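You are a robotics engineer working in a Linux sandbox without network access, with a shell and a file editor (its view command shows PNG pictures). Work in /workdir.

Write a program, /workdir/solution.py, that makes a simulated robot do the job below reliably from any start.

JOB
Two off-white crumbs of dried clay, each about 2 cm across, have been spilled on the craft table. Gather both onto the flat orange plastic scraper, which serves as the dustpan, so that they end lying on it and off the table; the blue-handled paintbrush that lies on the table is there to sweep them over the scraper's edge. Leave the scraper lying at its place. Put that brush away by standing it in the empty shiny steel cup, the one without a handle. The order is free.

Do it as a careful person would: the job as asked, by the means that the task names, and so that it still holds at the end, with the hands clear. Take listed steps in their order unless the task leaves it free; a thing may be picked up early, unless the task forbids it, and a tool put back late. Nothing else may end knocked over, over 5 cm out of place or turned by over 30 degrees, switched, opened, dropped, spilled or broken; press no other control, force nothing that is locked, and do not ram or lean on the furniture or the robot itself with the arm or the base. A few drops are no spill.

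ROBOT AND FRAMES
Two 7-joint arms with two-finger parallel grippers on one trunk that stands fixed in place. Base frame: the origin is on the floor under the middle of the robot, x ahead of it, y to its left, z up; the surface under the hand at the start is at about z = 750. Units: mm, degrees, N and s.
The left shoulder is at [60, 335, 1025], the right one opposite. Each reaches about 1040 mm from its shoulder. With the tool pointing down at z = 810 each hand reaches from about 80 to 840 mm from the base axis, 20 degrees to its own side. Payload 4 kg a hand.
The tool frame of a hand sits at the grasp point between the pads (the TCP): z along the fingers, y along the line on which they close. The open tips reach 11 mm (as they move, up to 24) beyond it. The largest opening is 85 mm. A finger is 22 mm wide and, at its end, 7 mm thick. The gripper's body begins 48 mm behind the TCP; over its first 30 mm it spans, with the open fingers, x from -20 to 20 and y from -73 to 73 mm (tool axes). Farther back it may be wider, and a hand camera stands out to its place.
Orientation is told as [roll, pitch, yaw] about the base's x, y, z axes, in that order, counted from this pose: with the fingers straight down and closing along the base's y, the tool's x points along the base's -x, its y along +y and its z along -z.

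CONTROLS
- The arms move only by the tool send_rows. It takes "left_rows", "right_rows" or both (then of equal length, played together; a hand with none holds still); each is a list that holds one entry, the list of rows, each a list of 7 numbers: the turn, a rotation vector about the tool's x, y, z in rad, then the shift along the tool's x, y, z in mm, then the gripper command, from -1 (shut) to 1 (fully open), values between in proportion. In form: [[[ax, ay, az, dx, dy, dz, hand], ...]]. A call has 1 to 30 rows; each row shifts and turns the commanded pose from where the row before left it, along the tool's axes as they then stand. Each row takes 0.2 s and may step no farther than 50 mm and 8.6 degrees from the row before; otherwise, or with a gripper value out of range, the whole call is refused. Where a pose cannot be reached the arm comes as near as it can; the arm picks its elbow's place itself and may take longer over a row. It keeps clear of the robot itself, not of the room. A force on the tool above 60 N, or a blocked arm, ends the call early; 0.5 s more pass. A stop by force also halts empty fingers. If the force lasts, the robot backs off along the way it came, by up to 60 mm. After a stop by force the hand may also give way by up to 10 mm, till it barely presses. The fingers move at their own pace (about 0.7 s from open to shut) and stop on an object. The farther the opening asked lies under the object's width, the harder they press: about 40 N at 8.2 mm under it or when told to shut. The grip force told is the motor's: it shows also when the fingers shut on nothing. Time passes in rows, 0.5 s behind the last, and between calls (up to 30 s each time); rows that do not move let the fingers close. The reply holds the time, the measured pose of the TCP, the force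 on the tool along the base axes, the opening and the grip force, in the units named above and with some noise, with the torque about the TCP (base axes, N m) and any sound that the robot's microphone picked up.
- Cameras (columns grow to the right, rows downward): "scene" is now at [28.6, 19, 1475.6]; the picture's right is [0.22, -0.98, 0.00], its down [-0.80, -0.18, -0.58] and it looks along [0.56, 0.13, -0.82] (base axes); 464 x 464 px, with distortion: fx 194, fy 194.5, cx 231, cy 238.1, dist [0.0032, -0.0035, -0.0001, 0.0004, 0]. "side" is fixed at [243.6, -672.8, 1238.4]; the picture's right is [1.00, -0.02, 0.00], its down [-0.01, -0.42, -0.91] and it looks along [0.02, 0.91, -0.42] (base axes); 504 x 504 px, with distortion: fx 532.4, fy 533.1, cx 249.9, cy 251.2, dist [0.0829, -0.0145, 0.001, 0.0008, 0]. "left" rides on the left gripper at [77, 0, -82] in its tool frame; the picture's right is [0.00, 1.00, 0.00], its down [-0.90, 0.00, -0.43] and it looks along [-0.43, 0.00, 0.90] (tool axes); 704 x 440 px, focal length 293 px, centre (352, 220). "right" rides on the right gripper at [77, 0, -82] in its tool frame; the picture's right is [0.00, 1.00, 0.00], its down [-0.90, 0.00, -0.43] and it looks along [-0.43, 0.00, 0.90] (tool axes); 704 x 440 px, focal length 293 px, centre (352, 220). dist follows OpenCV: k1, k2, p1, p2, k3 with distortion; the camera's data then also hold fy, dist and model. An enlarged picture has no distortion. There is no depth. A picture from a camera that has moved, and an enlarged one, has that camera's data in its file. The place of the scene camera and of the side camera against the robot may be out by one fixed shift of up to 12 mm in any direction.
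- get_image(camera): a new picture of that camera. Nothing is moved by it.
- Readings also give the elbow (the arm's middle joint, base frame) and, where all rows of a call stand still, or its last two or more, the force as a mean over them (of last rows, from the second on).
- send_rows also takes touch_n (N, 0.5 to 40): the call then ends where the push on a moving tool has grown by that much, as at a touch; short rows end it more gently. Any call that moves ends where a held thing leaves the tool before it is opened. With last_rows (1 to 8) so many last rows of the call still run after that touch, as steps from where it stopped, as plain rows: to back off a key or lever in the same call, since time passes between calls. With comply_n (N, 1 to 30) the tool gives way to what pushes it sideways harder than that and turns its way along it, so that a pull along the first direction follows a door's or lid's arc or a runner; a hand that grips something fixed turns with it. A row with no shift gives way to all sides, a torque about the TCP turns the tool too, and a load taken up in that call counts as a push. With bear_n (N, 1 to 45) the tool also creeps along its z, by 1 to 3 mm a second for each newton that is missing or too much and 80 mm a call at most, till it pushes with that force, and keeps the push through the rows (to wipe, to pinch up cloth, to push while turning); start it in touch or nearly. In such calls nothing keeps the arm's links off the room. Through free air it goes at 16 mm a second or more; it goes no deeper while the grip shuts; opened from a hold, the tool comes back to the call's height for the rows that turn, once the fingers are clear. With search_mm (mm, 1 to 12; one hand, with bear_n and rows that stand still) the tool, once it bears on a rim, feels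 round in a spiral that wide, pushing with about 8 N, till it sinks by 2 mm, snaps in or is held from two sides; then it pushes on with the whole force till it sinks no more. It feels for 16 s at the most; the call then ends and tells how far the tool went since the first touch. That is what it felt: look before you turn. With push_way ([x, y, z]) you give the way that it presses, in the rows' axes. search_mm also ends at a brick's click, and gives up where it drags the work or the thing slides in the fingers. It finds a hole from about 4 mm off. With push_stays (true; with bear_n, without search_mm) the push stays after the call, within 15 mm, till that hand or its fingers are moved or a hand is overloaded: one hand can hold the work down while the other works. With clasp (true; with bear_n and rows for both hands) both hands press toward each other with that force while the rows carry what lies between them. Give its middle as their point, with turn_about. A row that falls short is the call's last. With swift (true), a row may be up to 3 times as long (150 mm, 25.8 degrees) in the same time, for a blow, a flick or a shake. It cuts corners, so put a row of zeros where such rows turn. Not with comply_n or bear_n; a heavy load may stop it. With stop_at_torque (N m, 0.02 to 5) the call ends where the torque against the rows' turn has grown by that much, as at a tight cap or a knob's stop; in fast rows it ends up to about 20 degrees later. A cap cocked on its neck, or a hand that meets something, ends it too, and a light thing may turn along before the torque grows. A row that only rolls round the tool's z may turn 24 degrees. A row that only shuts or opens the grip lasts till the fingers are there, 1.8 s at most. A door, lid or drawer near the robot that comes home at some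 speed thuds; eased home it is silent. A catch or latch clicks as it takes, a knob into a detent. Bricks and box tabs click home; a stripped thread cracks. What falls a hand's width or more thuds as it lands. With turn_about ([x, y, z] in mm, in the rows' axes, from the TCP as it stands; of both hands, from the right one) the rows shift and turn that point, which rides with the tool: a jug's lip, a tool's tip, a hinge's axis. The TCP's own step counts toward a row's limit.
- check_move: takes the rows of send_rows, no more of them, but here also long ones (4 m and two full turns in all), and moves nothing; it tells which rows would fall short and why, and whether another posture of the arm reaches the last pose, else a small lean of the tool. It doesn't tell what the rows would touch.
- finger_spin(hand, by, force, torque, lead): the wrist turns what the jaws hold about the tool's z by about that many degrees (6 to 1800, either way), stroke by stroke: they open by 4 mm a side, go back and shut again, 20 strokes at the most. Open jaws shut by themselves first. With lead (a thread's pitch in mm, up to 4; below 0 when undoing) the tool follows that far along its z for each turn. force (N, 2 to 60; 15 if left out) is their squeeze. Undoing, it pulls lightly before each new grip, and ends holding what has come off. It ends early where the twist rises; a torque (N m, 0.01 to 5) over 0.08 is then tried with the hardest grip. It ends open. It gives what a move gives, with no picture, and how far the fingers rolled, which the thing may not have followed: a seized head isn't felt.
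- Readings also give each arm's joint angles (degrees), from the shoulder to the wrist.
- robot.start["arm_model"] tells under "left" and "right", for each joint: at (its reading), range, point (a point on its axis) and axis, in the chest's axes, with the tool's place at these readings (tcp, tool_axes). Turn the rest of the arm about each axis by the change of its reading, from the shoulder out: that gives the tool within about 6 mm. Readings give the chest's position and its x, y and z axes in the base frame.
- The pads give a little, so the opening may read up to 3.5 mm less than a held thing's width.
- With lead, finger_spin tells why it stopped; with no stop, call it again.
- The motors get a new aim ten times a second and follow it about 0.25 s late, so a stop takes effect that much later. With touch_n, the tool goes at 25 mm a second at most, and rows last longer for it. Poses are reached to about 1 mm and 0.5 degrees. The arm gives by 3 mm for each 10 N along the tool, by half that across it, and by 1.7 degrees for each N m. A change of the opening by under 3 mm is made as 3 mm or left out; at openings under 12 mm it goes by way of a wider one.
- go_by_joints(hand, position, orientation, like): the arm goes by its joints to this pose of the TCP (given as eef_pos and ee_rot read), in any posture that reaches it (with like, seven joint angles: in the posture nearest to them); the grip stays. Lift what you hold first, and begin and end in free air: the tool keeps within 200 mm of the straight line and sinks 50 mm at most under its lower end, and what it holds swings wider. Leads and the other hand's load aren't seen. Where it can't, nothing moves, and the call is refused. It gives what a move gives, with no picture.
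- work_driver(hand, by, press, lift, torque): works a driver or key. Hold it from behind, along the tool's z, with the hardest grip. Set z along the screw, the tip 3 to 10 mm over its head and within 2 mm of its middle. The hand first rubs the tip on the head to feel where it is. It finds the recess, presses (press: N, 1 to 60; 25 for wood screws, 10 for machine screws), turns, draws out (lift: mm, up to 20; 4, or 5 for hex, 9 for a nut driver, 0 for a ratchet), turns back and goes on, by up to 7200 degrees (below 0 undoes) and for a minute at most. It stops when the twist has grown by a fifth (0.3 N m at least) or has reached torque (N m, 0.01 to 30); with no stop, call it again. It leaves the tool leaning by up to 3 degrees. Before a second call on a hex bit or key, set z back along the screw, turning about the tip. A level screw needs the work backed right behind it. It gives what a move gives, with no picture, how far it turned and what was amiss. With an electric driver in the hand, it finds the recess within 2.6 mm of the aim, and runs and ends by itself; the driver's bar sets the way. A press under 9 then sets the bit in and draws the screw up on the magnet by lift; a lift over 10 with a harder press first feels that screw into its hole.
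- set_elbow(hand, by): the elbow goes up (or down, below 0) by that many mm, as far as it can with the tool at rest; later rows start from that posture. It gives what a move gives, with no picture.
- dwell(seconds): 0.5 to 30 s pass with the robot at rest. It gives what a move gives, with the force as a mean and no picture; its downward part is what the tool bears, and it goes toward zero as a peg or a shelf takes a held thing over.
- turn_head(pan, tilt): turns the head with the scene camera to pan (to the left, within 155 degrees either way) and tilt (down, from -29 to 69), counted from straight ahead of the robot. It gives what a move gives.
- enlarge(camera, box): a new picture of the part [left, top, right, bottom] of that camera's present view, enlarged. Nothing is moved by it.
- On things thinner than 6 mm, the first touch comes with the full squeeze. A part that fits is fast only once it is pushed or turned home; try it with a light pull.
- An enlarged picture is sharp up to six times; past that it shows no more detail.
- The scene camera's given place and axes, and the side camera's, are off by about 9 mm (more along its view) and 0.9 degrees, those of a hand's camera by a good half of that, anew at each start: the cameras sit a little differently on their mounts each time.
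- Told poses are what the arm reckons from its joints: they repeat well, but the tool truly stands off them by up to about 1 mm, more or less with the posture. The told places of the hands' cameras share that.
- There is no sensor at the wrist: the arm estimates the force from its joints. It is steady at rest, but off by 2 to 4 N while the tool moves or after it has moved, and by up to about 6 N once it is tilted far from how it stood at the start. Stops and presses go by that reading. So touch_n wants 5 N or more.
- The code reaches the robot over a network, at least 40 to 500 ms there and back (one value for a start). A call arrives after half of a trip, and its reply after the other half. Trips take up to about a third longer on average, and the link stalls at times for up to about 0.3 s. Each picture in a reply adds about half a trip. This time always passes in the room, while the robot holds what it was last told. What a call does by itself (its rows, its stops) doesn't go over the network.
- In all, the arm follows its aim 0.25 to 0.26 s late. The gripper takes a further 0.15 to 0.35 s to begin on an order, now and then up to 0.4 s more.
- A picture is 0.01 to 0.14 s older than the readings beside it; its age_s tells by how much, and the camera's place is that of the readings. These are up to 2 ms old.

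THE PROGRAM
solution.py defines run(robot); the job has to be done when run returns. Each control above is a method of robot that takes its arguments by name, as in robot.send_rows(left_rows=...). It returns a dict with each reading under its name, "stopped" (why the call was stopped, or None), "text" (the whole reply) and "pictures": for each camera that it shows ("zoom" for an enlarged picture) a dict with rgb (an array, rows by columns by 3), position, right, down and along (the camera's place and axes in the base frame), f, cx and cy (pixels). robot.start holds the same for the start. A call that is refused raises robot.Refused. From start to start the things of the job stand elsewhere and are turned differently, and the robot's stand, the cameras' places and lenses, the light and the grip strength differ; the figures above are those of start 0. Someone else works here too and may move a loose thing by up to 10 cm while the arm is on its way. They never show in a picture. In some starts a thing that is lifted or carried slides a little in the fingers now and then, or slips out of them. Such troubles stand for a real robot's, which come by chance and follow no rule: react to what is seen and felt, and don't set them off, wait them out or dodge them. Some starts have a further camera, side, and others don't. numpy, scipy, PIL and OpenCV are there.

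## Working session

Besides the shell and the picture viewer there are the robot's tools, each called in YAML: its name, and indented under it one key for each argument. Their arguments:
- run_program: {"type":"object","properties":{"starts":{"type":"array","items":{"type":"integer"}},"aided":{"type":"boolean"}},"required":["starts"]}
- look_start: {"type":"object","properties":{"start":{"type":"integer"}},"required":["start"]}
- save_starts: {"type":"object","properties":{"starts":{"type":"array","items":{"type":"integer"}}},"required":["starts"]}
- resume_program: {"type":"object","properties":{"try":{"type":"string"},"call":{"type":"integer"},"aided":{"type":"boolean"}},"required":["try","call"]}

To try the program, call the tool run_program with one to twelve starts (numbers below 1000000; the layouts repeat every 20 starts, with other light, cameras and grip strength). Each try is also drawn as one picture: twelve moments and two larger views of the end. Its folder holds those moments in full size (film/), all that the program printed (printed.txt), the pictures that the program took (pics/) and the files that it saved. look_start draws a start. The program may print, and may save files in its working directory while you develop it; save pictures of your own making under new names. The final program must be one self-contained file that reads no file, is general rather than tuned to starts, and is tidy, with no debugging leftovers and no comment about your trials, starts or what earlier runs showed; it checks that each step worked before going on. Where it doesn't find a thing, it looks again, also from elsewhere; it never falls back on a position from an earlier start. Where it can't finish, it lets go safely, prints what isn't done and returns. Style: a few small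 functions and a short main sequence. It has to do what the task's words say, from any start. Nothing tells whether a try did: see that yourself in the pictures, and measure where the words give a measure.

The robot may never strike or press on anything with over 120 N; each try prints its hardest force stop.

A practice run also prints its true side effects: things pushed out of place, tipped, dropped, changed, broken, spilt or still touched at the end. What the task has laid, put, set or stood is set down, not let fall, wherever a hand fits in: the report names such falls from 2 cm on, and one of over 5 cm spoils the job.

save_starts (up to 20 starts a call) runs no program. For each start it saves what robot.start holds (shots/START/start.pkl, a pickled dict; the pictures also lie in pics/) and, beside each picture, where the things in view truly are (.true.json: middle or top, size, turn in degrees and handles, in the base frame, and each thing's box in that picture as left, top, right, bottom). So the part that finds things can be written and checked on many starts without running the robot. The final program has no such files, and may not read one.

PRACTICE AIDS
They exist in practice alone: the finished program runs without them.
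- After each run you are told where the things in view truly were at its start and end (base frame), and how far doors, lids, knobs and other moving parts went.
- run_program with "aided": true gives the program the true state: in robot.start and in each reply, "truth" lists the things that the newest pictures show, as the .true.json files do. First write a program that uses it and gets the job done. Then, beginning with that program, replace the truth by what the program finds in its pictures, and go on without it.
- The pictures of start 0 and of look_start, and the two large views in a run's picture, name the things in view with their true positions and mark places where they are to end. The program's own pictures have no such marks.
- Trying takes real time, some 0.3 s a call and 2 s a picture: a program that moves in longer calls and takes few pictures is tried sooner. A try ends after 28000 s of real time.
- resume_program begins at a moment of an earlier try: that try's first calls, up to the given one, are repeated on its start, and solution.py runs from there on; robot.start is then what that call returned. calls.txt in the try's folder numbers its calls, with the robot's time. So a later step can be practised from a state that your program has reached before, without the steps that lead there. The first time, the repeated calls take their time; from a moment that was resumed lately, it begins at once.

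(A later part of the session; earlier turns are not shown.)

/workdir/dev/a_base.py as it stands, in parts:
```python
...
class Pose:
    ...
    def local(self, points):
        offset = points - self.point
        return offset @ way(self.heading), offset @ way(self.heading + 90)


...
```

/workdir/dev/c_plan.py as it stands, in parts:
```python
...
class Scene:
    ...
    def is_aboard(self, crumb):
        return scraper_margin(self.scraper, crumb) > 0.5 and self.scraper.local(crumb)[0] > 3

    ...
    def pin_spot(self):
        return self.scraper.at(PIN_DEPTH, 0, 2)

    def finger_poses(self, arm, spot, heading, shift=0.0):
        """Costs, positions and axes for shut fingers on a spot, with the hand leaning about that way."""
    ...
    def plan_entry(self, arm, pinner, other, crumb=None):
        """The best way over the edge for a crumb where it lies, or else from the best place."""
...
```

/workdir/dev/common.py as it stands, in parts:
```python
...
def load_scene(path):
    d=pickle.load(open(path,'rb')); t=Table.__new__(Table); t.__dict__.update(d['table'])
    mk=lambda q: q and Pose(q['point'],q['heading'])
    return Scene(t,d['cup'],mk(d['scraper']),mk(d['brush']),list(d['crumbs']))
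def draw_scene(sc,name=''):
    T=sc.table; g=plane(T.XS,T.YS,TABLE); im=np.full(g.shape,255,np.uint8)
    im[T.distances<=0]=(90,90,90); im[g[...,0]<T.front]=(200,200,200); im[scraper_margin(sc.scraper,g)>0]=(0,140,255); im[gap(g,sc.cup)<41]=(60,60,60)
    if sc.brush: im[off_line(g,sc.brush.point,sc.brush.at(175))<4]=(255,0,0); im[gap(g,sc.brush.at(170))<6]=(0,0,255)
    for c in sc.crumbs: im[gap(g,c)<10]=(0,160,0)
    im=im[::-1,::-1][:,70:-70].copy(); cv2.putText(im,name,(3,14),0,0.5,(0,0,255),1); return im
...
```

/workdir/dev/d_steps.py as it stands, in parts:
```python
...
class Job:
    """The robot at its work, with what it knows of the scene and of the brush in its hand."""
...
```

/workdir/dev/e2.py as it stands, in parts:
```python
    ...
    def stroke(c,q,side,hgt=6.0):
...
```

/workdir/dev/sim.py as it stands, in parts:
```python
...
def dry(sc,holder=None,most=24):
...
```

```bash
cd /workdir && cat dev/d_steps.py
```

```text
# ---------------------------------------------------------------- moving

def steps(start, end):
    return np.linspace(start, end, 1 + int(np.ceil(np.linalg.norm(end - start) / 44)))


class Arm:
    """One arm: keeps its commanded pose and turns paths of poses into rows."""

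    def __init__(self, robot, name):
        self.robot, self.name = robot, name
        self.side = 1 if name == "left" else -1
        self.shoulder = np.array([60.0, 335.0 * self.side, 1025.0])
        self.rest = self.aloft(340.0, 640.0)
        self.reply = robot.start
        self.position, self.axes = self.measured()
        self.command = 1.0
        self.partner = self.mount = None
        self.out_of_reach = []

    def aloft(self, x, outward):
        """A place high over the table, on this arm's side."""
        return np.array([x, outward * self.side, TABLE + 275])

    def reading(self, key):
        return np.array(self.reply[f"{self.name}_{key}"], float)

    def measured(self):
        rotation = Rotation.from_euler("xyz", self.reading("ee_rot"), degrees=True)
        return self.reading("eef_pos"), rotation.as_matrix() @ TOOL_DOWN

    def links(self, position, axes):
        """The upper arm and the forearm as vectors, for a tool pose reached with the elbow up."""
        wrist = position - WRIST_BACK * axes[..., 2] - self.shoulder
        span = np.linalg.norm(wrist, axis=-1, keepdims=True)
        along = (UPPER_ARM ** 2 - FOREARM ** 2 + span ** 2) / (2 * span)
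        upward = UP - wrist * wrist[..., 2:] / span ** 2
        upward *= np.sqrt(np.maximum(UPPER_ARM ** 2 - along ** 2, 0) / upward[..., 2:])
        upper = wrist * along / span + upward
        return upper, wrist - upper

    def body(self, position, axes, balls):
        """Balls that cover the hand and the arm."""
        upper, fore = (link[..., None, :] for link in self.links(position, axes))
        parts = np.arange(0, 1, 0.25)[:, None]
        links = self.shoulder + np.concatenate([parts * upper, upper + parts * fore], axis=-2)
        centres = np.concatenate([placed(position, axes, balls), links], axis=-2)
        return np.insert(centres, 3, np.append(balls[:, 3], [ARM_RADIUS] * 8), axis=-1)

    def twist(self, position, axes):
        """How far the camera's side is turned from the way that the forearm points."""
        return bearing(np.einsum("...i,...ij->...j", self.links(position, axes)[1], axes))

    def bend(self, position, axes):
        return angle_between(self.links(position, axes)[1], axes[..., 2])

    def strain(self, position, axes):
        """The cost of a pose near the end of the arm's reach or of its wrist's range."""
        span, bend = np.linalg.norm(sum(self.links(position, axes)), axis=-1), self.bend(position, axes)
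        slack = np.min([LONGEST_SPAN - span, span - SHORTEST_SPAN, 3 * (113 - bend), 3 * (bend - 8),
                        2 * (168 - np.abs(self.twist(position, axes)))], axis=0)
        failures = sum((gap(position, failed) < 35) & ((axes * failed_axes).sum(axis=(-1, -2)) > 2.9)
                       for failed, failed_axes in self.out_of_reach)
        return squeeze(np.where(failures > 1, -1.0, slack), 40.0) / 25

    def give_up(self, position, axes):
        self.out_of_reach.append((position, axes))
        raise OutOfReach(f"the {self.name} arm cannot get to a pose")

    def swing_to(self, position, axes):
        """Goes to a pose in free air by the joints, into the posture with the elbow up."""
        upper, fore = self.links(position, axes)
        heading = bearing(upper + fore)
        like = [-self.side * heading, 90 - angle_between(upper, way(heading)), 0, angle_between(upper, fore),
                0, angle_between(fore, axes[:, 2]), -self.side * self.twist(position, axes)]
        orientation = Rotation.from_matrix(axes @ TOOL_DOWN).as_euler("xyz", degrees=True)
        self.reply = self.robot.go_by_joints(hand=self.name, position=position.tolist(),
                                             orientation=orientation.tolist(), like=[float(v) for v in like])
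        self.position, self.axes = self.measured()

    def within_reach(self, position, axes):
        """The position, shifted toward the shoulder or away from it as far as the arm's span asks."""
        wrist = position - WRIST_BACK * axes[:, 2] - self.shoulder
        level = np.hypot(*wrist[:2])
        limits = np.sqrt(np.maximum(np.array([SHORTEST_SPAN, LONGEST_SPAN]) ** 2 - wrist[2] ** 2, 0))
        return position + (np.clip(level, *limits) - level) * way(bearing(wrist))

    def route(self, goal, axes, height):
        """Poses up to a height, across and down to a goal; the hand turns away from its wrist's stop."""
        start, end = (at_height(p, max(p[2], height)) for p in (self.position, goal))
        joint = -self.side * self.reading("joint angles")[6]
        wanted = self.twist(end, axes) - joint - wrap(self.twist(self.position, self.axes) - joint)
        swing = wanted + wrap(bearing(axes[:, 0]) - bearing(self.axes[:, 0]) - wanted)
        tilt = Rotation.from_matrix(self.axes.T @ turn(UP, -swing) @ axes).as_rotvec()
        degrees = abs(swing) + np.degrees(np.linalg.norm(tilt))
        parts = np.linspace(0, 1, 2 + int(max(np.linalg.norm(end - start) / 44, degrees / 8)))
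        tilts = Rotation.from_rotvec(np.outer(parts, tilt)).as_matrix()
        path = [(point, self.axes) for point in steps(self.position, start)[:-1]]
        path += zip(np.linspace(start, end, len(parts)), turn(UP, parts * swing) @ self.axes @ tilts)
        path += [(point, axes) for point in steps(end, goal)[1:]]
        return [path[0], *((self.within_reach(*pose), pose[1]) for pose in path[1:-1]), (goal, axes)]

    def tilting(self, position, heading, tilts):
        """Poses at about one place, with the hand tilted by these angles."""
        return [(self.within_reach(position, axes), axes) for axes in attitude(heading, np.array(tilts))]

    def rows(self, path, step, degrees=8.2):
        rows, position, axes = [], self.position, self.axes
        for goal, goal_axes in path:
            spin = Rotation.from_matrix(axes.T @ goal_axes).as_rotvec()
            count = int(np.ceil(max(np.linalg.norm(goal - position) / step,
                                    np.degrees(np.linalg.norm(spin)) / degrees, 1e-3)))
            for _ in range(count):
                shift = axes.T @ (goal - position) / count
                rows.append([float(v) for v in (*spin / count, *shift, self.command)])
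                axes = axes @ Rotation.from_rotvec(spin / count).as_matrix()
            position = goal
        return rows

    def send(self, rows, **options):
        self.reply = self.robot.send_rows(**{f"{self.name}_rows": [rows]}, **options)
        return self.reply["stopped"]

    def can_follow(self, path):
        stride = 1 + len(path) // 20
        rows = self.rows(path[:-1:stride] + path[-1:], 1000.0, 90.0)
        return "fall short" not in self.robot.check_move(**{f"{self.name}_rows": [rows]})["text"]

    def attempt(self, path, step=45.0, **options):
        """Runs along a path of poses; tells why it was stopped, if it was."""
        rows, stopped = self.rows(path, step), None
        while rows and not stopped:
            stopped, rows = self.send(rows[:30], **options), rows[30:]
        goal, goal_axes = path[-1]
        position, axes = self.measured()
        miss = Rotation.from_matrix(axes.T @ goal_axes)
        if stopped or np.linalg.norm(goal - position) > 5 or miss.magnitude() > 0.05:
            self.position, self.axes = position, axes
            return stopped or "it fell short"
        self.position = 0.7 * goal + 0.3 * position
        self.axes = axes @ Rotation.from_rotvec(0.7 * miss.as_rotvec()).as_matrix()
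        return None

    def follow(self, path, step=45.0):
        stopped = self.attempt(path, step)
        if stopped:
            raise Trouble(f"the {self.name} arm was stopped: {stopped}")

    def touch_down(self, position, axes):
        """Lowers the hand to a pose at which it should meet a surface; tells how high it met one."""
        self.follow([(position + 7 * UP, axes)], 12.0)
        self.attempt([(position - 4 * UP, axes)], 1.2, touch_n=6)
        return self.measured()[0][2] - position[2]

    def press_down(self, force, shift=0.0):
        """Presses on what the fingertips touch and draws it along; the push stays until the hand moves."""
        rows = [[0.0] * 6 + [self.command]] * 4 + self.rows([(self.position + shift, self.axes)], 6.0)
        self.send(rows[:30], bear_n=force, push_stays=True, push_way=[float(v) for v in -self.axes[2]])

    def lift(self, height, step=15.0):
        self.position, self.axes = self.measured()
        self.attempt([(self.position + height * UP, self.axes)], step)

    def jaws(self, width):
        self.command = float(np.clip(width / 42.5 - 1, -1, 1))
        self.send([[0.0] * 6 + [self.command]])

    def picture(self):
        self.reply = {**self.reply, **self.robot.get_image(camera=self.name)}
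        return self.reply["pictures"][self.name]

    def look(self):
        return View(self.picture(), self.mount)


# ---------------------------------------------------------------- the job

class Job:
    """The robot at its work, with what it knows of the scene and of the brush in its hand."""

    def __init__(self, robot):
        self.robot = robot
        self.arms = left, right = Arm(robot, "left"), Arm(robot, "right")
        left.partner, right.partner = right, left
        self.scene = None
        self.holder = self.grip = None
        self.marks = None   # of the brush, while it sits well in the working grip
        self.home = None    # the scraper's place, while it has been slid from there
        self.balks = 0      # how often in a row a stroke was planned anew after a look
        self.outlooks = cycle([(395.0, 0.0), (455.0, -50.0), (345.0, 70.0)])

    def balls(self, arm):
        return self.grip.balls if arm is self.holder else HAND_BALLS

    def is_clear(self, arm, path):
        """Whether a path keeps clear of the things on the table and of the other arm."""
        balls, other = self.balls(arm), arm.partner
        positions, axes = map(np.array, zip(*path))
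        points = placed(positions, axes, balls)
        gaps = [apart(arm.body(positions, axes, balls), other.body(other.position, other.axes, self.balls(other))),
                (points[..., 2] - balls[:, 3]).min(axis=1) - TABLE - 12]
        if self.scene:
            gaps.append(self.scene.clearance(points, np.vstack([points[1:], points[-1:]]), balls[:, 3],
                                             self.scene.crumbs))
        return all(along.min() > min(along[0], 0) - 3 for along in gaps)

    def travel(self, arm, position, axes):
        """Takes a hand to a pose: straight there if that is near and clear, else from above."""
        for height in (0.0, 155.0, 215.0, 290.0)[int(gap(position, arm.position) > 170):]:
            path = arm.route(position, axes, TABLE + height)
            if self.is_clear(arm, path) and arm.can_follow(path):
                return arm.follow(path[1:])
        arm.give_up(position, axes)

    def bring(self, arm, position, axes):
        self.park(arm.partner)
        self.travel(arm, position, axes)

    def soar(self, arm, position, axes):
        """Takes a hand to a place high over the table."""
        if np.linalg.norm(arm.position - position) < 20:
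            return
        if arm.position[2] < TABLE + 200:
            arm.lift(TABLE + 210 - arm.position[2], 40.0)
        try:
            arm.swing_to(position, axes)
        except self.robot.Refused:
            self.travel(arm, position, axes)

    def park(self, arm):
        """Takes a hand out of the way; one that has the brush stays over the table."""
        self.soar(arm, arm.aloft(440.0, 380.0) if arm is self.holder else arm.rest, attitude(20.0 * arm.side))

    # ------------------------------------------------------------ looking

    def overview(self, x, spread):
        """Pictures of the table from above, three with each hand."""
        views, axes = [], attitude(0.0, 25.0)
        for arm in sorted(self.arms, key=lambda arm: arm.position[1] * arm.side):
            self.soar(arm.partner, arm.partner.aloft(x, 400 + spread), axes)
            pictures = []
            for outward in (80, 240, 400):
                self.soar(arm, arm.aloft(x, outward + spread), axes)
                pictures.append(arm.picture())
            if arm.mount is None:
                arm.mount = camera_mount(pictures, *arm.measured())
            views += [View(picture, arm.mount) for picture in pictures]
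        return views

    def survey(self):
        """Finds all the things afresh, looking again from other places while one is missing."""
        for x, spread in islice(self.outlooks, 3):
            try:
                views = self.overview(x, spread)
                self.scene = read_scene(views, self.scene and self.scene.table, self.holder is None)
                break
            except Trouble as trouble:
                missing = trouble
        else:
            raise missing
        beside = np.flatnonzero(self.scene.margins() > -15)
        if len(beside):
            self.look_for(beside)
        return True

    def look_down(self, point, height):
        """A view from above in which a point stands beside the fingers, with the hand that has it easier."""
        headings, sides, extra = combinations(np.arange(0.0, 360, 30), [45.0, -45.0], [0.0, 50.0])
        axes = attitude(headings, 15.0)
        positions = (at_height(point, TABLE + height + extra)
                     - 50 * way(headings) + sides[:, None] * way(headings + 90))
        costs = np.array([self.scene.move_cost(arm, positions, positions, axes, self.balls(arm), [])
                          + np.abs(wrap(headings - bearing(arm.axes[:, 0])))
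                          + 0.5 * np.linalg.norm(positions - arm.position, axis=1) for arm in self.arms])
        costs += 4 * extra + 3 * np.maximum(self.scene.table.front + 100 - positions[:, 0], 0)
        hand, best = np.unravel_index(costs.argmin(), costs.shape)
        self.bring(self.arms[hand], positions[best], axes[best])
        return self.arms[hand].look()

    def notice_scraper(self, view):
        shown, scraper = fit_scraper(view, self.scene.scraper)
        if shown > 0.55:
            self.scene.move_scraper(scraper)
        return shown > 0.55

    def notice_crumb(self, view, index, reach, least):
        known, other = self.scene.crumbs[index], self.scene.crumbs[1 - index]
        found = see_crumbs(view, lambda grid: (gap(grid, known) < reach) & (gap(grid, other) > 9)
                           & self.scene.open_table(view, grid), least)
        fits = [(strength - min(gap(point, known) / 100, 0.2), point) for strength, point in found
                if gap(point, other) > 13]
        shown = any(fit > least for fit, _ in fits)
        if shown:
< truncated lines 296-328 >
...places), self.scene.cup).min() < 185:
            self.find_cup()

    # ------------------------------------------------------------ the brush

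    def still_seated(self, view, slack=1.0):
        """Whether the brush still sits between the fingers as it was taken."""
        if self.holder.reading("width") < 4:
            raise Trouble("the brush is no longer in the hand")
        marks = brush_marks(view, *self.holder.measured())
        if self.marks is not None and (np.abs(marks - self.marks) / slack > (4, 9)).any():
            self.marks = None
        return self.marks is not None

    def find_brush(self, arm, grip):
        """Hovers over the lying brush until it is seen right under the hand; gives the pose to take it."""
        for height in (110.0, 55.0, 55.0, 55.0):
            brush = self.scene.brush
            position, axes = grip.lying(brush.at(BRUSH_LENGTH), brush.heading)
            if not np.isfinite(self.scene.pick_cost(arm, grip, brush.at(BRUSH_LENGTH), brush.heading)):
                raise OutOfReach("the hand cannot take the brush where it lies now")
            self.bring(arm, position + height * UP, axes)
            found = strongest(see_brushes(arm.look()))
            if found is None:
                raise Trouble("the brush is not where it was")
            self.scene.brush = found
            if height < 100 and gap(found.point, brush.point) < 8 and abs(wrap(found.heading - brush.heading)) < 5:
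                return grip.lying(found.at(BRUSH_LENGTH), found.heading)
        raise Trouble("the brush does not lie still")

    def pick_up(self, arm, grip):
        self.mind_cup(self.scene.brush.at(BRUSH_LENGTH - grip.reach))
        arm.jaws(85)
        position, axes = self.find_brush(arm, grip)
        arm.jaws(26)
        if arm.touch_down(position - UP, axes) > 3.5:
            raise Trouble("a finger came down on something beside the brush")
        arm.follow([(at_height(position, arm.position[2] + 0.7), axes)])
        arm.jaws(0)
        if not 4 < arm.reading("width") < 13:
            arm.jaws(26)
            raise Trouble("the fingers missed the brush")
        self.holder, self.grip, self.marks = arm, grip, None
        arm.follow([(arm.position + HOVER * UP, axes)], 12.0)
        marks = brush_marks(arm.look(), *arm.measured())
        if grip is GRIP and (np.abs(marks - (BRISTLE_LENGTH, BRUSH_LENGTH)) < (7, 16)).all():
            self.marks = marks

    def lay_down(self, taker):
        """Lays the brush on a clear place from which the taker can have it."""
        arm = self.holder
        rest = self.scene.plan_rest(arm, self.grip, taker)
        position, axes = self.grip.lying(rest.at(BRUSH_LENGTH), rest.heading)
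        self.mind_cup(position)
        self.bring(arm, position + 50 * UP, axes)
        arm.touch_down(position - UP, axes)
        arm.follow([(arm.position + UP, axes)])
        arm.jaws(26)
        self.holder, self.scene.brush = None, rest
        arm.follow([(arm.position + 40 * UP, axes)], 15.0)

    def put_fingers_down(self, slide):
        self.mind_cup(slide.position, slide.position + slide.shift)
        slide.arm.jaws(0)
        self.bring(slide.arm, slide.position + 25 * UP, slide.axes)
        if abs(slide.arm.touch_down(slide.position, slide.axes)) > 4:
            raise Trouble("the fingers did not come down where they should")

    def free_brush(self, slide):
        """Pushes the brush out from beside something that leaves no room for a hand."""
        arm = slide.arm
        self.put_fingers_down(slide)
        arm.follow([(arm.position + 2 * UP + shift, slide.axes) for shift in (0.0, slide.shift)], 4.0)
        arm.lift(60)
        self.scene.brush = strongest(see_brushes(self.look_down(self.scene.brush.at(90) + slide.shift, 170.0)))
        if self.scene.brush is None:
            raise Trouble("the brush is not where it was pushed")

    def has_brush(self, arm):
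        """Whether that hand holds the brush well; if not, takes a step toward that."""
        if arm is self.holder and self.marks is not None:
            return True
        if self.holder:
            self.lay_down(arm)
        pick = self.scene.plan_pick(arm)
        if pick:
            self.pick_up(*pick)
        else:
            self.free_brush(self.scene.plan_freeing(self.arms))
        return False

    # ------------------------------------------------------------ sweeping

    def line_up(self, stroke, *places):
        """Hovers behind the crumb and looks; gives the crumb's index if the stroke still fits."""
        scene, arm = self.scene, stroke.arm
        scraper, loose = scene.scraper, len(scene.loose_crumbs())
        index = int(np.argmin(gap(np.array(scene.crumbs), stroke.crumb)))
        first, last, axes = scene.stroke_poses(*stroke[1:])
        self.mind_cup(first, last, *places)
        self.bring(arm, hovering(first, axes), axes)
        view = arm.look()
        seated = self.still_seated(view)
        if not self.notice(view, [index]):
            self.look_for([index])
            self.bring(arm, hovering(first, axes), axes)
        moved = max(gap(scene.crumbs[index], stroke.crumb), gap(scene.scraper.point, scraper.point))
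        fits = seated and moved + 5 * (len(scene.loose_crumbs()) != loose) < 5 + 3 * self.balks
        self.balks = 0 if fits else self.balks + 1
        return index if fits else None

    def push(self, arm, points, axes, rest):
        """Lowers the brush to the first point, sweeps through the others and lifts it off to rest."""
        back = points[-1] + 5 * way(bearing(points[0] - points[-1]))
        down, along, away = ([(point, axes) for point in part] for part in (
            [hovering(points[0], axes), points[0]], points[1:], [back, hovering(back, axes), hovering(rest, axes)]))
        if not arm.can_follow(down + along + away):
            arm.give_up(points[0], axes)
        arm.follow(down, 12.0)
        arm.follow(along, 12.5)
        arm.follow(away, 15.0)

    def look_after(self, arm, index, goal):
        self.scene.crumbs[index] = goal
        view = arm.look()
        self.still_seated(view)
        if not self.notice(view, [index]):
            self.look_for([index])

    def sweep(self, stroke):
        """Pushes a crumb along the table, or along the scraper."""
        scene = self.scene
        by_scraper = scene.scraper.local(stroke.goal)
        index = self.line_up(stroke)
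        if index is not None:
            goal = scene.scraper.at(*by_scraper)
            first, last, axes = scene.stroke_poses(scene.crumbs[index], goal, stroke.hold)
            self.push(stroke.arm, [first, last], axes, last + 10 * way(bearing(first - last)))
            self.look_after(stroke.arm, index, goal)

    def pin(self, entry, by_scraper, index):
        """Presses the free hand on the scraper's handle, unless something has moved meanwhile."""
        scene, pinner = self.scene, entry.pinner
        pinner.jaws(0)
        self.travel(pinner, entry.position + 25 * UP, entry.axes)
        view = entry.stroke.arm.look()
        self.notice_crumb(view, index, 8, 0.6)
        self.notice_scraper(view)
        position = at_height(scene.scraper.at(*by_scraper), entry.position[2])
        if scene.entry_goals(scene.crumbs[index])[1] > 5 or gap(position, entry.position) > 8:
            return False
        if abs(pinner.touch_down(position, entry.axes)) > 4:
            raise Trouble("the finger did not come down on the scraper")
        pinner.press_down(18)
        return True

    def roll_over_edge(self, stroke, crumb):
        """Sweeps a crumb up to the scraper's edge and rolls it over; gives the place where it should land."""
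        goal, _ = self.scene.entry_goals(crumb)
        first, last, axes = self.scene.stroke_poses(crumb, goal, stroke.hold)
        forward = way(bearing(last - first))
        at_edge = first + forward * (LEAD + AT_EDGE - self.scene.scraper.local(crumb)[0])
        lag = abs(stroke.hold[1]) / 7   # in a rolled hand the brush gives way by about so much
        low, high = (at_edge + on * forward + up * UP for on, up in (RAMP_START, RAMP_END))
        points = [at_height(first, low[2]), low, high + lag * forward]
        self.push(stroke.arm, points, axes, first)
        return goal

    def sweep_over_edge(self, entry):
        """Pins the scraper with the free hand while the brush takes a crumb over its edge."""
        arm, by_scraper = entry.stroke.arm, self.scene.scraper.local(entry.position)
        index = self.line_up(entry.stroke, entry.position)
        if index is None:
            return
        waiting, goal = (arm.position, arm.axes), self.scene.crumbs[index]
        try:
            if self.pin(entry, by_scraper, index):
                goal = self.roll_over_edge(entry.stroke, self.scene.crumbs[index])
        finally:
            if np.linalg.norm(arm.position - waiting[0]) > 12:
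                arm.attempt([(at_height(arm.position, waiting[0][2]), waiting[1]), waiting], 15.0)
            entry.pinner.lift(25)
            self.park(entry.pinner)
        self.look_after(arm, index, goal)

    def crumbs_are_aboard(self):
        """Looks at the scraper from above; tells whether both crumbs lie well on it."""
        self.look_for([0, 1])
        return self.scene.margins().min() > SAFE_MARGIN - 1

    def shift_scraper(self, slide):
        """Draws the scraper along under a fingertip."""
        if slide.arm is self.holder:
            return self.lay_down(slide.arm)
        self.find_scraper()
        self.put_fingers_down(slide)
        self.home = self.home or self.scene.scraper
        slide.arm.press_down(6, slide.shift)
        slide.arm.lift(40)
        self.scene.move_scraper(self.scene.scraper.shifted(slide.shift))
        self.find_scraper()

    def return_scraper(self):
        """Whether the scraper lies at its place; if not, takes a step toward that."""
        scene = self.scene
        if self.home is None or gap(self.home.at(48), scene.scraper.at(48)) < 7:
            return True
        slide = scene.plan_shift(self.arms, self.holder, self.home.at(48) - scene.scraper.at(48))
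        if slide is None:
            raise Trouble("the scraper cannot be slid back to its place")
        self.shift_scraper(slide)
        return False

    def gather(self):
        """Does the next thing toward having both crumbs on the scraper; tells whether that is done."""
        action = self.scene.plan(self.arms, self.holder)
        if action is None:
            return self.return_scraper() and self.crumbs_are_aboard()
        if isinstance(action, Slide):
            self.shift_scraper(action)
        elif isinstance(action, Entry):
            if self.has_brush(action.stroke.arm):
                self.sweep_over_edge(action)
        elif self.has_brush(action.arm):
            self.sweep(action)
        return False

    # ------------------------------------------------------------ putting away

    def stand_brush(self, arm):
        """Stands the brush in the cup on its handle's end and lets go; tells whether it got so far."""
        cost, position, axes = self.scene.plan_stand(arm)
        if not np.isfinite(cost):
            raise Trouble("no hand can get at the cup")
        heading, tilts = bearing(axes[:, 2]), np.linspace(15, 90 - LEAN, 8)
        above, drawn = position + 112 * UP - 12 * way(heading), position - 50 * axes[:, 2]
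        raising = arm.tilting(above, heading, tilts)
        down = [(at_height(above, position[2] + 45), axes), (position + 12 * UP, axes)]
        self.bring(arm, *raising[0])
        if not arm.can_follow(raising + down + [(position, axes), (drawn, axes), (drawn + 130 * UP, axes)]):
            arm.give_up(position, axes)
        try:
            arm.follow(raising)
            if not self.still_seated(arm.look(), 1.8):
                return False
            arm.follow(down, 12.0)
            arm.attempt([(position, axes)], 2.0, touch_n=8)
            if arm.position[2] > position[2] + 8:
                raise Trouble("the brush did not go down to the cup's floor")
            arm.jaws(40)
            self.holder = None
            arm.follow([(drawn, axes)], 10.0)
            return True
        finally:
            arm.attempt([(at_height(arm.position, position[2] + 130), arm.axes)], 25.0)
            arm.attempt(arm.tilting(arm.position, heading, tilts[::-1]))

    def put_away(self):
        """Does the next thing toward having the brush in the cup; tells whether it stands there."""
        arm = min(self.arms, key=lambda arm: self.scene.plan_stand(arm)[0] + 300 * (arm is not self.holder))
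        if not self.has_brush(arm):
            return False
        self.find_cup()
        if not self.stand_brush(arm):
            return False
        if not brush_in_cup(self.look_down(self.scene.cup, 270.0), self.scene.cup):
            raise Trouble("the brush does not stand in the cup")
        return True

    def clear_hands(self):
        """Lays the brush down if a hand still has it, and takes both hands away."""
        if self.holder:
            self.lay_down(self.holder)
        self.park_both()
        return True

    # ------------------------------------------------------------ troubles

    def park_both(self):
        for arm in sorted(self.arms, key=lambda arm: -arm.position[1] * arm.side):
            self.park(arm)

    def lift_hands(self):
        """Lifts the hands clear, and finds out whether one still has the brush."""
        for arm in self.arms:
            if arm.position[2] < TABLE + 250:
                arm.lift(min(130.0, TABLE + 270 - arm.position[2]))
        if self.holder and self.holder.reading("width") < 4:
            self.holder = None

    def carry_out(self, step, most, name):
        """Repeats a step until it tells that it is done, and starts afresh after a trouble."""
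        remedy, troubles = None, []
        for _ in range(most):
            try:
                if remedy:
                    remedy()
                remedy = None
                if step():
                    return True
            except (Trouble, self.robot.Refused) as trouble:
                self.lift_hands()
                if isinstance(trouble, OutOfReach) and not remedy:
                    remedy = self.park_both
                else:
                    remedy = self.survey
                    troubles.append(trouble)
            if len(troubles) > 7:
                break
        print(f"Not done: {name}. {'The last trouble: %s.' % troubles[-1] if troubles else ''}")
        return False


def run(robot):
    job = Job(robot)
    if job.carry_out(job.survey, 3, "any part of the job"):
        if not job.carry_out(job.gather, 80, "gathering the crumbs onto the scraper"):
            job.carry_out(job.return_scraper, 5, "leaving the scraper at its place")
        job.carry_out(job.put_away, 15, "standing the brush in the cup")
    job.carry_out(job.clear_hands, 5, "taking the hands away")
```

```bash
cd /workdir && grep -n "def pin_spot" -A 22 dev/c_plan.py; sed -n 290,335p dev/d_steps.py; cat dev/z_debug.py; cat dev/y_variants.py; cat dev/show.sh
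```

```text
178:    def pin_spot(self):
179-        return self.scraper.at(PIN_DEPTH, 0, 2)
180-
181-    def finger_poses(self, arm, spot, heading, shift=0.0):
182-        """Costs, positions and axes for shut fingers on a spot, with the hand leaning about that way."""
183-        yaws, leans, toward = combinations(np.arange(0.0, 360, 30), [12.0, 25.0, 38.0],
184-                                           heading + np.arange(-90.0, 91, 30))
185-        axes = turn(way(toward + 90), leans) @ attitude(yaws)
186-        positions = spot - np.einsum("nij,nj->ni", axes, fingertip(axes))
187-        costs = np.maximum(self.move_cost(arm, positions, positions, axes, HAND_BALLS, self.crumbs),
188-                           self.move_cost(arm, positions, positions + shift, axes, HAND_BALLS, self.loose_crumbs()))
189-        costs += leans + arm.strain(at_height(positions, TABLE + 150), axes)
190-        return [values[np.isfinite(costs)] for values in (costs, positions, axes)]
191-
192-    def plan_slide(self, arms, holder, spot, heading, shift):
193-        """The best way, if any, to put shut fingers on a spot and draw them along."""
194-        slides = [Slide(cost + SWAP_COST * (arm is holder), arm, position, axes, shift) for arm in arms
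195-                  for cost, position, axes in zip(*self.finger_poses(arm, spot, heading, shift))]
196-        return min(slides, key=lambda slide: slide.cost, default=None)
197-
198-    def can_shift(self, points, radii, shift, crumbs):
199-        """Whether a flat thing, given as balls, can be slid so far over the table."""
200-        before, during = (self.clearance(points, ends, radii, crumbs) for ends in (points, points + shift))
        found = see_crumbs(view, lambda grid: (gap(grid, known) < reach) & (gap(grid, other) > 9)
                           & self.scene.open_table(view, grid), least)
        fits = [(strength - min(gap(point, known) / 100, 0.2), point) for strength, point in found
                if gap(point, other) > 13]
        shown = any(fit > least for fit, _ in fits)
        if shown:
            point = strongest(fits)
            self.scene.crumbs[index] = view.point(view.pixel(point), point[2] + 2 * self.scene.is_aboard(point))
        return shown

    def notice(self, view, wanted):
        """Brings crumbs and scraper up to date with a close view; tells whether it shows the wanted ones."""
        shown = self.scene.margins()[wanted].max() < -55 or self.notice_scraper(view)
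        for index in {0, 1} - set(wanted):
            if gap(*self.scene.crumbs) < 75:
                self.notice_crumb(view, index, 12, 0.74)
        return all([self.notice_crumb(view, index, 60, 0.56) for index in wanted]) and shown

    def look_for(self, wanted):
        """Looks from above for the wanted crumbs, and for the scraper if they lie by it."""
        middle = np.mean([self.scene.crumbs[index] for index in wanted], axis=0)
        if not self.notice(self.look_down(middle, 110.0), wanted):
            raise Trouble("a crumb or the scraper is not where it was")

    def find_scraper(self):
        if not self.notice_scraper(self.look_down(self.scene.scraper.at(40), 130.0)):
            raise Trouble("the scraper is not where it should be")

    def find_cup(self):
        """Looks at the cup from close above."""
        seen = see_cups(self.look_down(self.scene.cup, 190.0))
        cups = [cup for strength, cup in seen if strength > 0.15 and gap(cup, self.scene.cup) < 12]
        if not cups:
            raise Trouble("the cup is not where it was")
        self.scene.cup = cups[0]

    def mind_cup(self, *places):
        """Looks at the cup before working beside it."""
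        if gap(np.array(places), self.scene.cup).min() < 185:
            self.find_cup()

    # ------------------------------------------------------------ the brush

    def still_seated(self, view, slack=1.0):
        """Whether the brush still sits between the fingers as it was taken."""
        if self.holder.reading("width") < 4:


# ======== development logging only
import pickle as _pickle
np.set_printoptions(precision=1, suppress=True, linewidth=200)
_LOG = open('log.txt', 'w'); _S = {'t': 0, 'truth': {}, 'n': 0, 'looks': [], 'job': None, 'ctx': [], 'elbow': 0}
def _log(*a):
    print('%3.0f #%d' % (_S['t'], _S['n']), *a, file=_LOG, flush=True)
class _Spy:
    def __init__(s, r): s.r = r; s.start = r.start; s.Refused = r.Refused
    def __getattr__(s, k):
        def f(**kw):
            t0 = _S['t']
            try: o = getattr(s.r, k)(**kw)
            except s.r.Refused as e:
                _log('   REFUSED', k, str(e)[:150]); raise
            _S['n'] += 1
            if k == 'go_by_joints':
                J = np.array(o[kw['hand'] + '_joint angles'])
                if np.abs(J - kw['like']).max() > 50 or _S.get('verbose'): _log('   GBJ %.1fs' % (o['time_s'] - t0), J.round(), np.round(kw['like']))
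            _S['t'] = o.get('time_s', _S['t'])
            for t in o.get('truth') or []:
                nm = t['name']
                if nm == 'clay crumb': nm += '%d' % t['size'][0]
                if nm in ('clay crumb20', 'clay crumb17', 'blue paintbrush', 'orange plastic scraper', 'steel tool cup'): _S['truth'][nm] = dict(t, n=_S['n'])
            if k == 'check_move' and 'fall short' in o['text']: _log('   CHK', o['text'][:170].replace('\n', ' ').replace('would fall short', '').replace('(1 is at the shoulder)', ''))
            if o.get('stopped') and ('touch_n' not in kw or 'left the' in o['stopped']): _log('   STOP', o['stopped'][:90])
            if 'heard' in o.get('text', ''): _log('   SOUND', [l for l in o['text'].split('\n') if 'heard' in l])
            return o
        return f
def _m(job): return ' m%d,%d' % tuple(job.marks) if job.holder and job.marks is not None else ''
def _state(job):
    sc = job.scene; T = _S['truth']
    if sc is None: return ''
    out = ' '.join('(%.0f,%.0f)' % sc.scraper.local(c) for c in sc.crumbs) + _m(job)
    if 'orange plastic scraper' in T:
        s = T['orange plastic scraper']; P = Pose(np.array(s['centre']) - 48.5 * way(s['yaw']), s['yaw'])
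        out += ' | T ' + ' '.join('(%.0f,%.0f%s)' % (*P.local(np.array(T[k]['centre'])), ' t%d' % T[k]['tilt'] if T[k]['tilt'] > 3 else '') for k in ('clay crumb20', 'clay crumb17') if k in T)
        out += ' S%.0f,%.0f,%.0f' % (*s['centre'][:2], s['yaw'])
    return out
def _fmt(a):
    if isinstance(a, Arm): return a.name[0]
    if isinstance(a, Grip): return 'G%.0f/%.0f' % (a.reach, a.angle)
    if isinstance(a, Stroke): return '%s %d,%d>%d,%d s%d r%d%s' % (a.arm.name[0], *a.crumb[:2], *a.goal[:2], *a.hold[:2], ' tip' * bool(a.hold[2] < 15))
    if isinstance(a, Entry): return 'c%d %s' % (a.cost, _fmt(a.stroke))
    if isinstance(a, Slide): return 'c%d %s %s' % (a.cost, a.arm.name[0], a.shift[:2])
    return str(a)
def _wrap(name):
    f = getattr(Job, name)
    def g(self, *a):
        _S['job'] = self; _S['ctx'].append(name)
        try: r = f(self, *a)
        except Trouble as e:
            _log(name, *map(_fmt, a), '!!', str(e)[:90]); raise
        finally: _S['ctx'].pop()
        if name in ('pick_up', 'lay_down', 'stand_brush'): _log(name, *map(_fmt, a), r if r is not None else '', _m(self))
        elif name not in ('find_cup', 'put_away', 'clear_hands'): _log(name, *map(_fmt, a), r if r is not None else '', _state(self))
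        return r
    setattr(Job, name, g)
for _n in ('survey', 'pick_up', 'lay_down', 'sweep', 'find_cup', 'stand_brush', 'sweep_over_edge', 'look_for', 'shift_scraper', 'free_brush', 'put_away', 'clear_hands'): _wrap(_n)
_td = Arm.touch_down
def _td2(self, p, a):
    r = _td(self, p, a)
    if abs(r) > 2.2: _log('   touch', self.name, '%.1f' % r, self.reading('force'), str(self.reply['stopped'])[:20])
    return r
Arm.touch_down = _td2
_pic = Arm.picture
def _pic2(self):
    p = _pic(self); j = _S['job']; sc = j and j.scene
    e = self.body(*self.measured(), HAND_BALLS)[-4, :3] - self.reading('elbow'); _S['elbow'] = max(_S['elbow'], np.linalg.norm(e))
    _S['looks'].append(dict(hand=self.name, at=np.array(p['position']), along=np.array(p['along']), mount=self.mount, pose=self.measured(), n=_S['n'], ctx=list(_S['ctx']), elbow=e,
        truth={k: dict(v) for k, v in _S['truth'].items()}, held=bool(j and j.holder is self), mark=j and j.marks, joints=self.reading('joint angles'),
        crumbs=sc and [c.copy() for c in sc.crumbs], scraper=sc and (sc.scraper.point, sc.scraper.heading), cup=sc and sc.cup, front=sc and sc.table.front))
    return p
Arm.picture = _pic2
_run = run
def run(robot):
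    try: _run(_Spy(robot))
    except Exception:
        import traceback; _log(traceback.format_exc()); raise
    finally: _pickle.dump(_S['looks'], open('looks.pkl', 'wb'))
    _log('end; elbow off %.0f' % _S['elbow'])
def _dump(sc, name):
    _pickle.dump(dict(table=sc.table.__dict__, cup=sc.cup, scraper=sc.scraper.__dict__, brush=sc.brush and sc.brush.__dict__, crumbs=sc.crumbs), open(name, 'wb'))
_plan = Scene.plan
def _plan2(self, *a):
    if not _S.get('dumped'): _S['dumped'] = 1; _dump(self, 'scene.pkl')
    try: return _plan(self, *a)
    except Trouble as e:
        _log('plan !!', e); _dump(self, 'noplan.pkl'); raise
Scene.plan = _plan2


_roll = Job.roll_over_edge
def _roll2(self, stroke, crumb):
    _log('   VARIANT', 'e')
    return _roll(self, stroke, crumb)
Job.roll_over_edge = _roll2
sed -E 's/ m[0-9]+,[0-9]+//; s/sweep_over_edge/EDGE/' runs/$1/log.txt | grep -v "lay_down\|pick_up" | cut -c1-${2:-170}
```

```bash
cd /workdir && cat dev/sim.py dev/sim3.py dev/common.py; sh dev/show.sh 027_start215 170 | head -70
```

```text
# ideal-dynamics dry run of the planner
exec(open('/workdir/dev/common.py').read())
import time
def scenes():
    S={}
    for f in sorted(glob.glob('/workdir/runs/02[3-9]*/scene.pkl')+glob.glob('/workdir/runs/0[3-9]*/scene.pkl')):
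        n=int(f.split('start')[1].split('/')[0])
        if 'resum' not in f: S.setdefault(n%20,f)
    return dict(sorted(S.items()))
def dry(sc,holder=None,most=24):
    job=Job(FakeRobot); out=[]; t0=time.time(); home=sc.scraper; ok=False
    holder=holder if holder is None else job.arms[holder]
    try:
      for k in range(most):
        a=sc.plan(job.arms,holder)
        if a is None:
            ok=gap(home.point,sc.scraper.point)<7 or bool(sc.plan_shift(job.arms,holder,home.point-sc.scraper.point))
            if not ok: out.append('NORETURN')
            break
        if isinstance(a,Slide): out.append('<%s %d,%d>'%(a.arm.name[0],*a.shift[:2])); sc.move_scraper(sc.scraper.shifted(a.shift)); continue
        s=a.stroke if isinstance(a,Entry) else a
        if holder is None:
            if not sc.plan_pick(s.arm):
                q=sc.plan_freeing(job.arms); out.append('{%s %d,%d}'%(q.arm.name[0],*q.shift[:2])); sc.brush=sc.brush.shifted(q.shift*(1-12/np.linalg.norm(q.shift)))
            h,g=sc.plan_pick(s.arm); out.append('(%s %.0f/%.0f)'%(h.name[0],g.reach,g.angle))
        if holder is not s.arm: out.append('['+s.arm.name[0]+']'); holder=s.arm
        i=int(np.argmin([gap(c,s.crumb) for c in sc.crumbs]))
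        c=sc.stroke_cost(s.arm,s.crumb[None],s.goal[None],s.hold,sc.crumbs[1-i])[0]
        out.append(('E%d'%a.cost if isinstance(a,Entry) else '.')+('/%d'%s.hold[1] if s.hold[1] else '')+'t'*bool(s.hold[2]<15)+'!'*bool(c>880))
        sc.crumbs[i]=sc.scraper.at(15,1) if isinstance(a,Entry) else s.goal
    except Trouble as e: out.append(str(e)[:20])
    return ok,'%.1fs '%((time.time()-t0)/(k+1))+''.join(out)
if __name__=='__main__' and sys.argv[0].endswith('sim.py'):
    for n,f in scenes().items(): print(n,*dry(load_scene(f)))
import os; os.environ['OMP_NUM_THREADS']=os.environ['OPENBLAS_NUM_THREADS']='1'
exec(open('/workdir/dev/sim.py').read())
from multiprocessing import Pool
SC=list(scenes().items())[:19]
def make(seed):
    r=np.random.default_rng(seed); sc=load_scene(SC[seed%19][1]); T=sc.table; F=T.front
    def pt(x0,x1,y0,y1,z=TABLE): return np.array([F+r.uniform(x0,x1),r.uniform(y0,y1),z])
    while 1:
        cup=pt(225,330,0,320,CUP_TOP)
        if T.room(cup)>60: break
    while 1:
        h=r.uniform(0,360); S=Pose(pt(55,330,-410,150)-48*way(h),h); o=S.at(np.array([0,0,48,97]),np.array([24,-24,0,0]))
        if T.room(o).min()>18 and o[:,0].min()>F+12 and gap(o,cup).min()>70: break
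    while 1:
        h=r.uniform(0,360); Bq=Pose(pt(50,345,-370,230)-87*way(h),h); o=Bq.at(np.linspace(0,175,15))
        if T.room(o).min()>14 and o[:,0].min()>F+6 and gap(o,cup).min()>62 and scraper_margin(S,o).max()<-25: break
    cr=[]
    while len(cr)<2:
        p=pt(12,340,-360,210,757)
        if T.room(p)>28 and gap(p,cup)>75 and scraper_margin(S,p)<-35 and gap(o,p).min()>28 and all(gap(p,c)>40 for c in cr): cr.append(p)
    return Scene(T,cup,S,Bq,cr)
def one(seed):
    sc=make(seed); ok,t=dry(sc,None,30)
    job=Job(FakeRobot)
    if not np.isfinite(min(sc.plan_stand(a)[0] for a in job.arms)): ok=False; t+=' NOSTAND'
    return seed,ok,t
if __name__=='__main__' and sys.argv[0].endswith('sim3.py'):
    seeds=range(int(sys.argv[1]),int(sys.argv[2])) if len(sys.argv)==3 and ',' not in sys.argv[1] else eval(sys.argv[1])
    res=Pool(2).map(one,seeds,1)
    pickle.dump(res,open('/workdir/dev/sim3.pkl','wb'))
    print(sum(r[1] for r in res),len(res),'soft',sum('!' in r[2] for r in res),'slides',sum('<' in r[2] for r in res),'swaps',sum(r[2].count('[')>1 for r in res),'roll35',sum('35' in ''.join(x[-3:] for x in r[2].replace('.','E').split('E')) for r in res))
    for r in res:
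        if not r[1]: print(*r)
import glob,pickle,sys,os,json
exec(''.join(open(f).read() for f in sorted(glob.glob('/workdir/dev/[a-d]_*.py'))))
np.set_printoptions(precision=1,suppress=True,linewidth=200)
def datasets(pat='runs/*/data.pkl'):
    for f in sorted(glob.glob('/workdir/'+pat)):
        yield f.split('/')[-2],pickle.load(open(f,'rb'))
def truths(data):
    T={}
    for d in data:
        for t in d['truth']: T[t['name']+(str(int(t['size'][0])) if t['name']=='clay crumb' else '')]=t
    return T
def load_pic(path):
    from PIL import Image
    j=json.load(open(path[:-4]+'.json')); p={k:np.array(v) if isinstance(v,list) else v for k,v in j.items()}
    p['rgb']=np.array(Image.open(path).convert('RGB')); return p
def tool_pose(p):
    C=np.stack([p[k] for k in('right','down','along')],1); a=np.radians(25.5)
    M=np.array([[0,1,0],[-np.cos(a),0,-np.sin(a)],[-np.sin(a),0,np.cos(a)]]).T; R=C@M.T
    return p['position']-R@np.array([77,0,-82.]),R
def load_scene(path):
    d=pickle.load(open(path,'rb')); t=Table.__new__(Table); t.__dict__.update(d['table'])
    mk=lambda q: q and Pose(q['point'],q['heading'])
    return Scene(t,d['cup'],mk(d['scraper']),mk(d['brush']),list(d['crumbs']))
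def draw_scene(sc,name=''):
    T=sc.table; g=plane(T.XS,T.YS,TABLE); im=np.full(g.shape,255,np.uint8)
    im[T.distances<=0]=(90,90,90); im[g[...,0]<T.front]=(200,200,200); im[scraper_margin(sc.scraper,g)>0]=(0,140,255); im[gap(g,sc.cup)<41]=(60,60,60)
    if sc.brush: im[off_line(g,sc.brush.point,sc.brush.at(175))<4]=(255,0,0); im[gap(g,sc.brush.at(170))<6]=(0,0,255)
    for c in sc.crumbs: im[gap(g,c)<10]=(0,160,0)
    im=im[::-1,::-1][:,70:-70].copy(); cv2.putText(im,name,(3,14),0,0.5,(0,0,255),1); return im
class FakeRobot: start=pickle.load(open('/workdir/shots/0/start.pkl','rb'))
 37 #13 survey True (-341,-16) (-113,-131)
 82 #40 sweep l 329,-295>374,-288 s-1 r0  (-341,-16) (-109,-86)
 92 #48 sweep l 372,-283>483,-336 s-1 r30  (-339,-15) (-25,-2)
 99 #51 EDGE c134 l 478,-333>494,-372 s1 r-35  (-341,-15) (-29,2)
111 #61    VARIANT e
126 #69 EDGE c105 l 483,-329>496,-373 s1 r-35  (-344,-14) (19,7)
159 #98 sweep l 505,-375>508,-403 s1 r-30  (-342,-12) (48,2)
170 #106 sweep l 360,-41>410,-144 s1 r0  (-229,-1) (48,2)
182 #114 sweep l 409,-144>482,-216 s-1 r0  (-141,45) (48,2)
194 #122 sweep l 483,-210>482,-288 s1 r-30  (-72,15) (48,2)
202 #130 sweep l 480,-285>483,-337 s1 r-30  (-25,3) (46,3)
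214 #140    VARIANT e
228 #148 EDGE c110 l 485,-334>497,-374 s1 r-35  (9,-4) (45,2)
237 #153 look_for [0, 1]  (1,-1) (49,2)
271 #179 EDGE c120 l 493,-361>499,-376 s1 r-35  (9,-4) (50,2)
280 #184 look_for [0, 1]  (1,-1) (49,2)
290 #189 EDGE c118 l 493,-361>499,-376 s1 r-35  (9,-4) (49,1)
300 #194 look_for [0, 1]  (1,-1) (50,2)
310 #199 EDGE c116 l 493,-361>499,-376 s1 r-35  (9,-4) (49,1)
320 #204 look_for [0, 1]  (1,-1) (49,2)
373 #238 EDGE c116 l 493,-361>500,-376 s1 r-35  (8,-3) (49,2)
382 #243 look_for [0, 1]  (1,-1) (50,2)
392 #248 EDGE c119 l 493,-361>499,-376 s1 r-35  (8,-4) (49,2)
401 #253 look_for [0, 1]  (1,-1) (50,2)
411 #258 EDGE c117 l 493,-361>499,-376 s1 r-35  (9,-4) (50,2)
420 #263 look_for [0, 1]  (1,-1) (49,1)
431 #268 EDGE c117 l 493,-361>500,-376 s1 r-35  (10,-4) (49,1)
439 #273 look_for [0, 1]  (1,-1) (49,2)
493 #307 EDGE c117 l 493,-361>499,-376 s1 r-35  (9,-4) (50,1)
502 #312 look_for [0, 1]  (1,-1) (49,2)
512 #317 EDGE c117 l 493,-361>499,-376 s1 r-35  (9,-4) (49,2)
521 #322 look_for [0, 1]  (1,-2) (49,1)
532 #327 EDGE c121 l 493,-361>500,-376 s1 r-35  (8,-4) (49,1)
540 #332 look_for [0, 1]  (1,-1) (49,2)
594 #366 EDGE c118 l 493,-362>499,-376 s1 r-35  (9,-4) (49,1)
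603 #371 look_for [0, 1]  (2,-1) (50,2)
614 #376 EDGE c117 l 493,-362>499,-376 s1 r-35  (9,-4) (49,1)
622 #381 look_for [0, 1]  (1,-1) (49,2)
633 #386 EDGE c116 l 493,-361>499,-376 s1 r-35  (9,-4) (49,2)
642 #391 look_for [0, 1]  (1,-1) (50,1)
652 #396 EDGE c116 l 493,-361>499,-376 s1 r-35  (9,-4) (49,1)
661 #401 look_for [0, 1]  (1,-1) (49,2)
715 #435 EDGE c116 l 493,-361>499,-376 s1 r-35  (9,-3) (49,2)
724 #440 look_for [0, 1]  (1,-1) (49,1)
734 #445 EDGE c120 l 493,-361>500,-376 s1 r-35  (10,-3) (50,1)
743 #450 look_for [0, 1]  (1,-1) (49,2)
754 #455 EDGE c118 l 493,-361>499,-376 s1 r-35  (9,-4) (49,1)
763 #460 look_for [0, 1]  (1,-1) (49,2)
793 #473 EDGE c117 l 493,-361>499,-376 s1 r-35  (9,-4) (49,1)
802 #478 look_for [0, 1]  (1,-1) (49,1)
813 #483 EDGE c118 l 493,-361>499,-376 s1 r-35  (9,-3) (49,1)
821 #488 look_for [0, 1]  (1,-1) (50,2)
856 #514 EDGE c119 l 493,-361>499,-375 s1 r-35  (9,-4) (49,2)
865 #519 look_for [0, 1]  (1,-1) (49,2)
895 #532 EDGE c118 l 493,-361>500,-376 s1 r-35  (9,-4) (49,2)
904 #537 look_for [0, 1]  (1,-1) (50,1)
914 #542 EDGE c118 l 493,-361>499,-375 s1 r-35  (9,-4) (49,2)
923 #547 look_for [0, 1]  (1,-1) (49,2)
958 #573 EDGE c119 l 493,-361>499,-376 s1 r-35  (9,-4) (49,1)
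966 #578 look_for [0, 1]  (1,-1) (49,2)
997 #591 EDGE c116 l 493,-361>499,-376 s1 r-35  (9,-4) (50,2)
1007 #596 look_for [0, 1]  (1,-1) (50,2)
1018 #601 EDGE c116 l 493,-361>499,-375 s1 r-35  (9,-4) (49,1)
1026 #606 look_for [0, 1]  (1,-1) (49,2)
1037 #611 EDGE c116 l 493,-361>499,-376 s1 r-35  (9,-3) (49,2)
1046 #616 look_for [0, 1]  (1,-1) (49,2)
1056 #621 EDGE c117 l 493,-361>500,-376 s1 r-35  (9,-4) (49,1)
1065 #626 look_for [0, 1]  (1,-1) (49,2)
1119 #660 EDGE c117 l 493,-361>500,-376 s1 r-35  (9,-4) (50,1)
1128 #665 look_for [0, 1]  (1,-1) (49,1)
```

```bash
cd /workdir && sh dev/show.sh 027_start237 150 | head -50; cat > dev/t30.py <<'E'
exec(open('/workdir/dev/sim.py').read())
sc=load_scene('/workdir/runs/027_start237/noplan.pkl'); job=Job(FakeRobot)
cv2.imwrite('/workdir/pics/t30.png',cv2.resize(draw_scene(sc,'237'),None,fx=2,fy=2))
print([np.round(sc.scraper.local(c)) for c in sc.crumbs], sc.scraper.point, sc.scraper.heading)
crumb,other=sorted(sc.crumbs,key=lambda c: sc.is_aboard(c))
for pair in (job.arms,job.arms[::-1]):
    e=sc.plan_entry(*pair,other); print(pair[0].name,e.cost,e.stroke.hold, len(sc.finger_poses(pair[1],sc.pin_spot(),sc.scraper.heading)[0]))
print(dry(sc,1))
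E
python dev/t30.py
```

```text
 40 #13 survey True (-45,14) (-163,-186)
 84 #36 sweep r 410,-24>431,-40 s1 r0  (-21,3) (-161,-187)
103 #46    VARIANT e
117 #54 EDGE c339 r 431,-38>469,-45 s1 r-35  (20,4) (-165,-183)
152 #78 sweep r 474,-44>499,-50 s-1 r0  (23,3) (-166,-189)
165 #86 sweep r 479,-41>497,-45 s1 r0  (50,-2) (-164,-184)
178 #94 sweep r 270,-209>322,-144 s1 r30  (50,-2) (-120,-115)
192 #102 sweep r 321,-146>336,-120 s-1 r0  (50,-2) (-110,-88)
206 #110 sweep r 334,-120>430,-42 s1 r0  (48,-1) (-28,-1)
221 #118 sweep r 427,-42>379,-30 s1 r0  (48,-1) (-74,6)
221 #118 plan !! there is no clear way from a crumb to its place on the scraper
302 #150 look_for [1]  (-74,5) (48,-1)
302 #150 survey True (-74,5) (48,-1)
314 #158 sweep r 380,-29>431,-40 s1 r0  (-23,2) (49,-1)
331 #168    VARIANT e
346 #176 EDGE c352 r 430,-40>470,-46 s1 r-35  (-20,4) (42,3)
385 #205 sweep r 435,-40>400,-4 s-1 r0  (-59,35) (42,3)
394 #213 sweep r 397,-3>430,-42 s1 r0  (-24,-1) (42,3)
413 #223    VARIANT e
427 #231 EDGE c356 r 429,-41>470,-46 s1 r-35  (-20,-4) (42,3)
465 #260 sweep r 436,-49>393,-24 s-1 r0  (-64,13) (46,2)
465 #260 plan !! there is no clear way from a crumb to its place on the scraper
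514 #279 look_for [1]  (-64,11) (46,3)
514 #279 survey True (-64,11) (46,3)
514 #279 plan !! there is no clear way from a crumb to its place on the scraper
595 #310 look_for [1]  (-63,11) (46,3)
595 #310 survey True (-63,11) (46,3)
595 #310 plan !! there is no clear way from a crumb to its place on the scraper
644 #328 look_for [1]  (-63,11) (46,3)
644 #328 survey True (-63,11) (46,3)
644 #328 plan !! there is no clear way from a crumb to its place on the scraper
725 #359 look_for [1]  (-63,12) (46,3)
725 #359 survey True (-63,12) (46,3)
725 #359 plan !! there is no clear way from a crumb to its place on the scraper
775 #377 look_for [1]  (-64,11) (46,3)
775 #377 survey True (-64,11) (46,3)
775 #377 plan !! there is no clear way from a crumb to its place on the scraper
856 #408 look_for [1]  (-64,11) (46,3)
856 #408 survey True (-64,11) (46,3)
856 #408 plan !! there is no clear way from a crumb to its place on the scraper
893 #426 stand_brush r True 
902 #430 end; elbow off 259
[array([-64.,  11.]), array([46.,  3.])] [455.  -44.8 750. ] -6.3
left inf None 0
right inf None 0
(False, '1.2s there is no clear wa')
```

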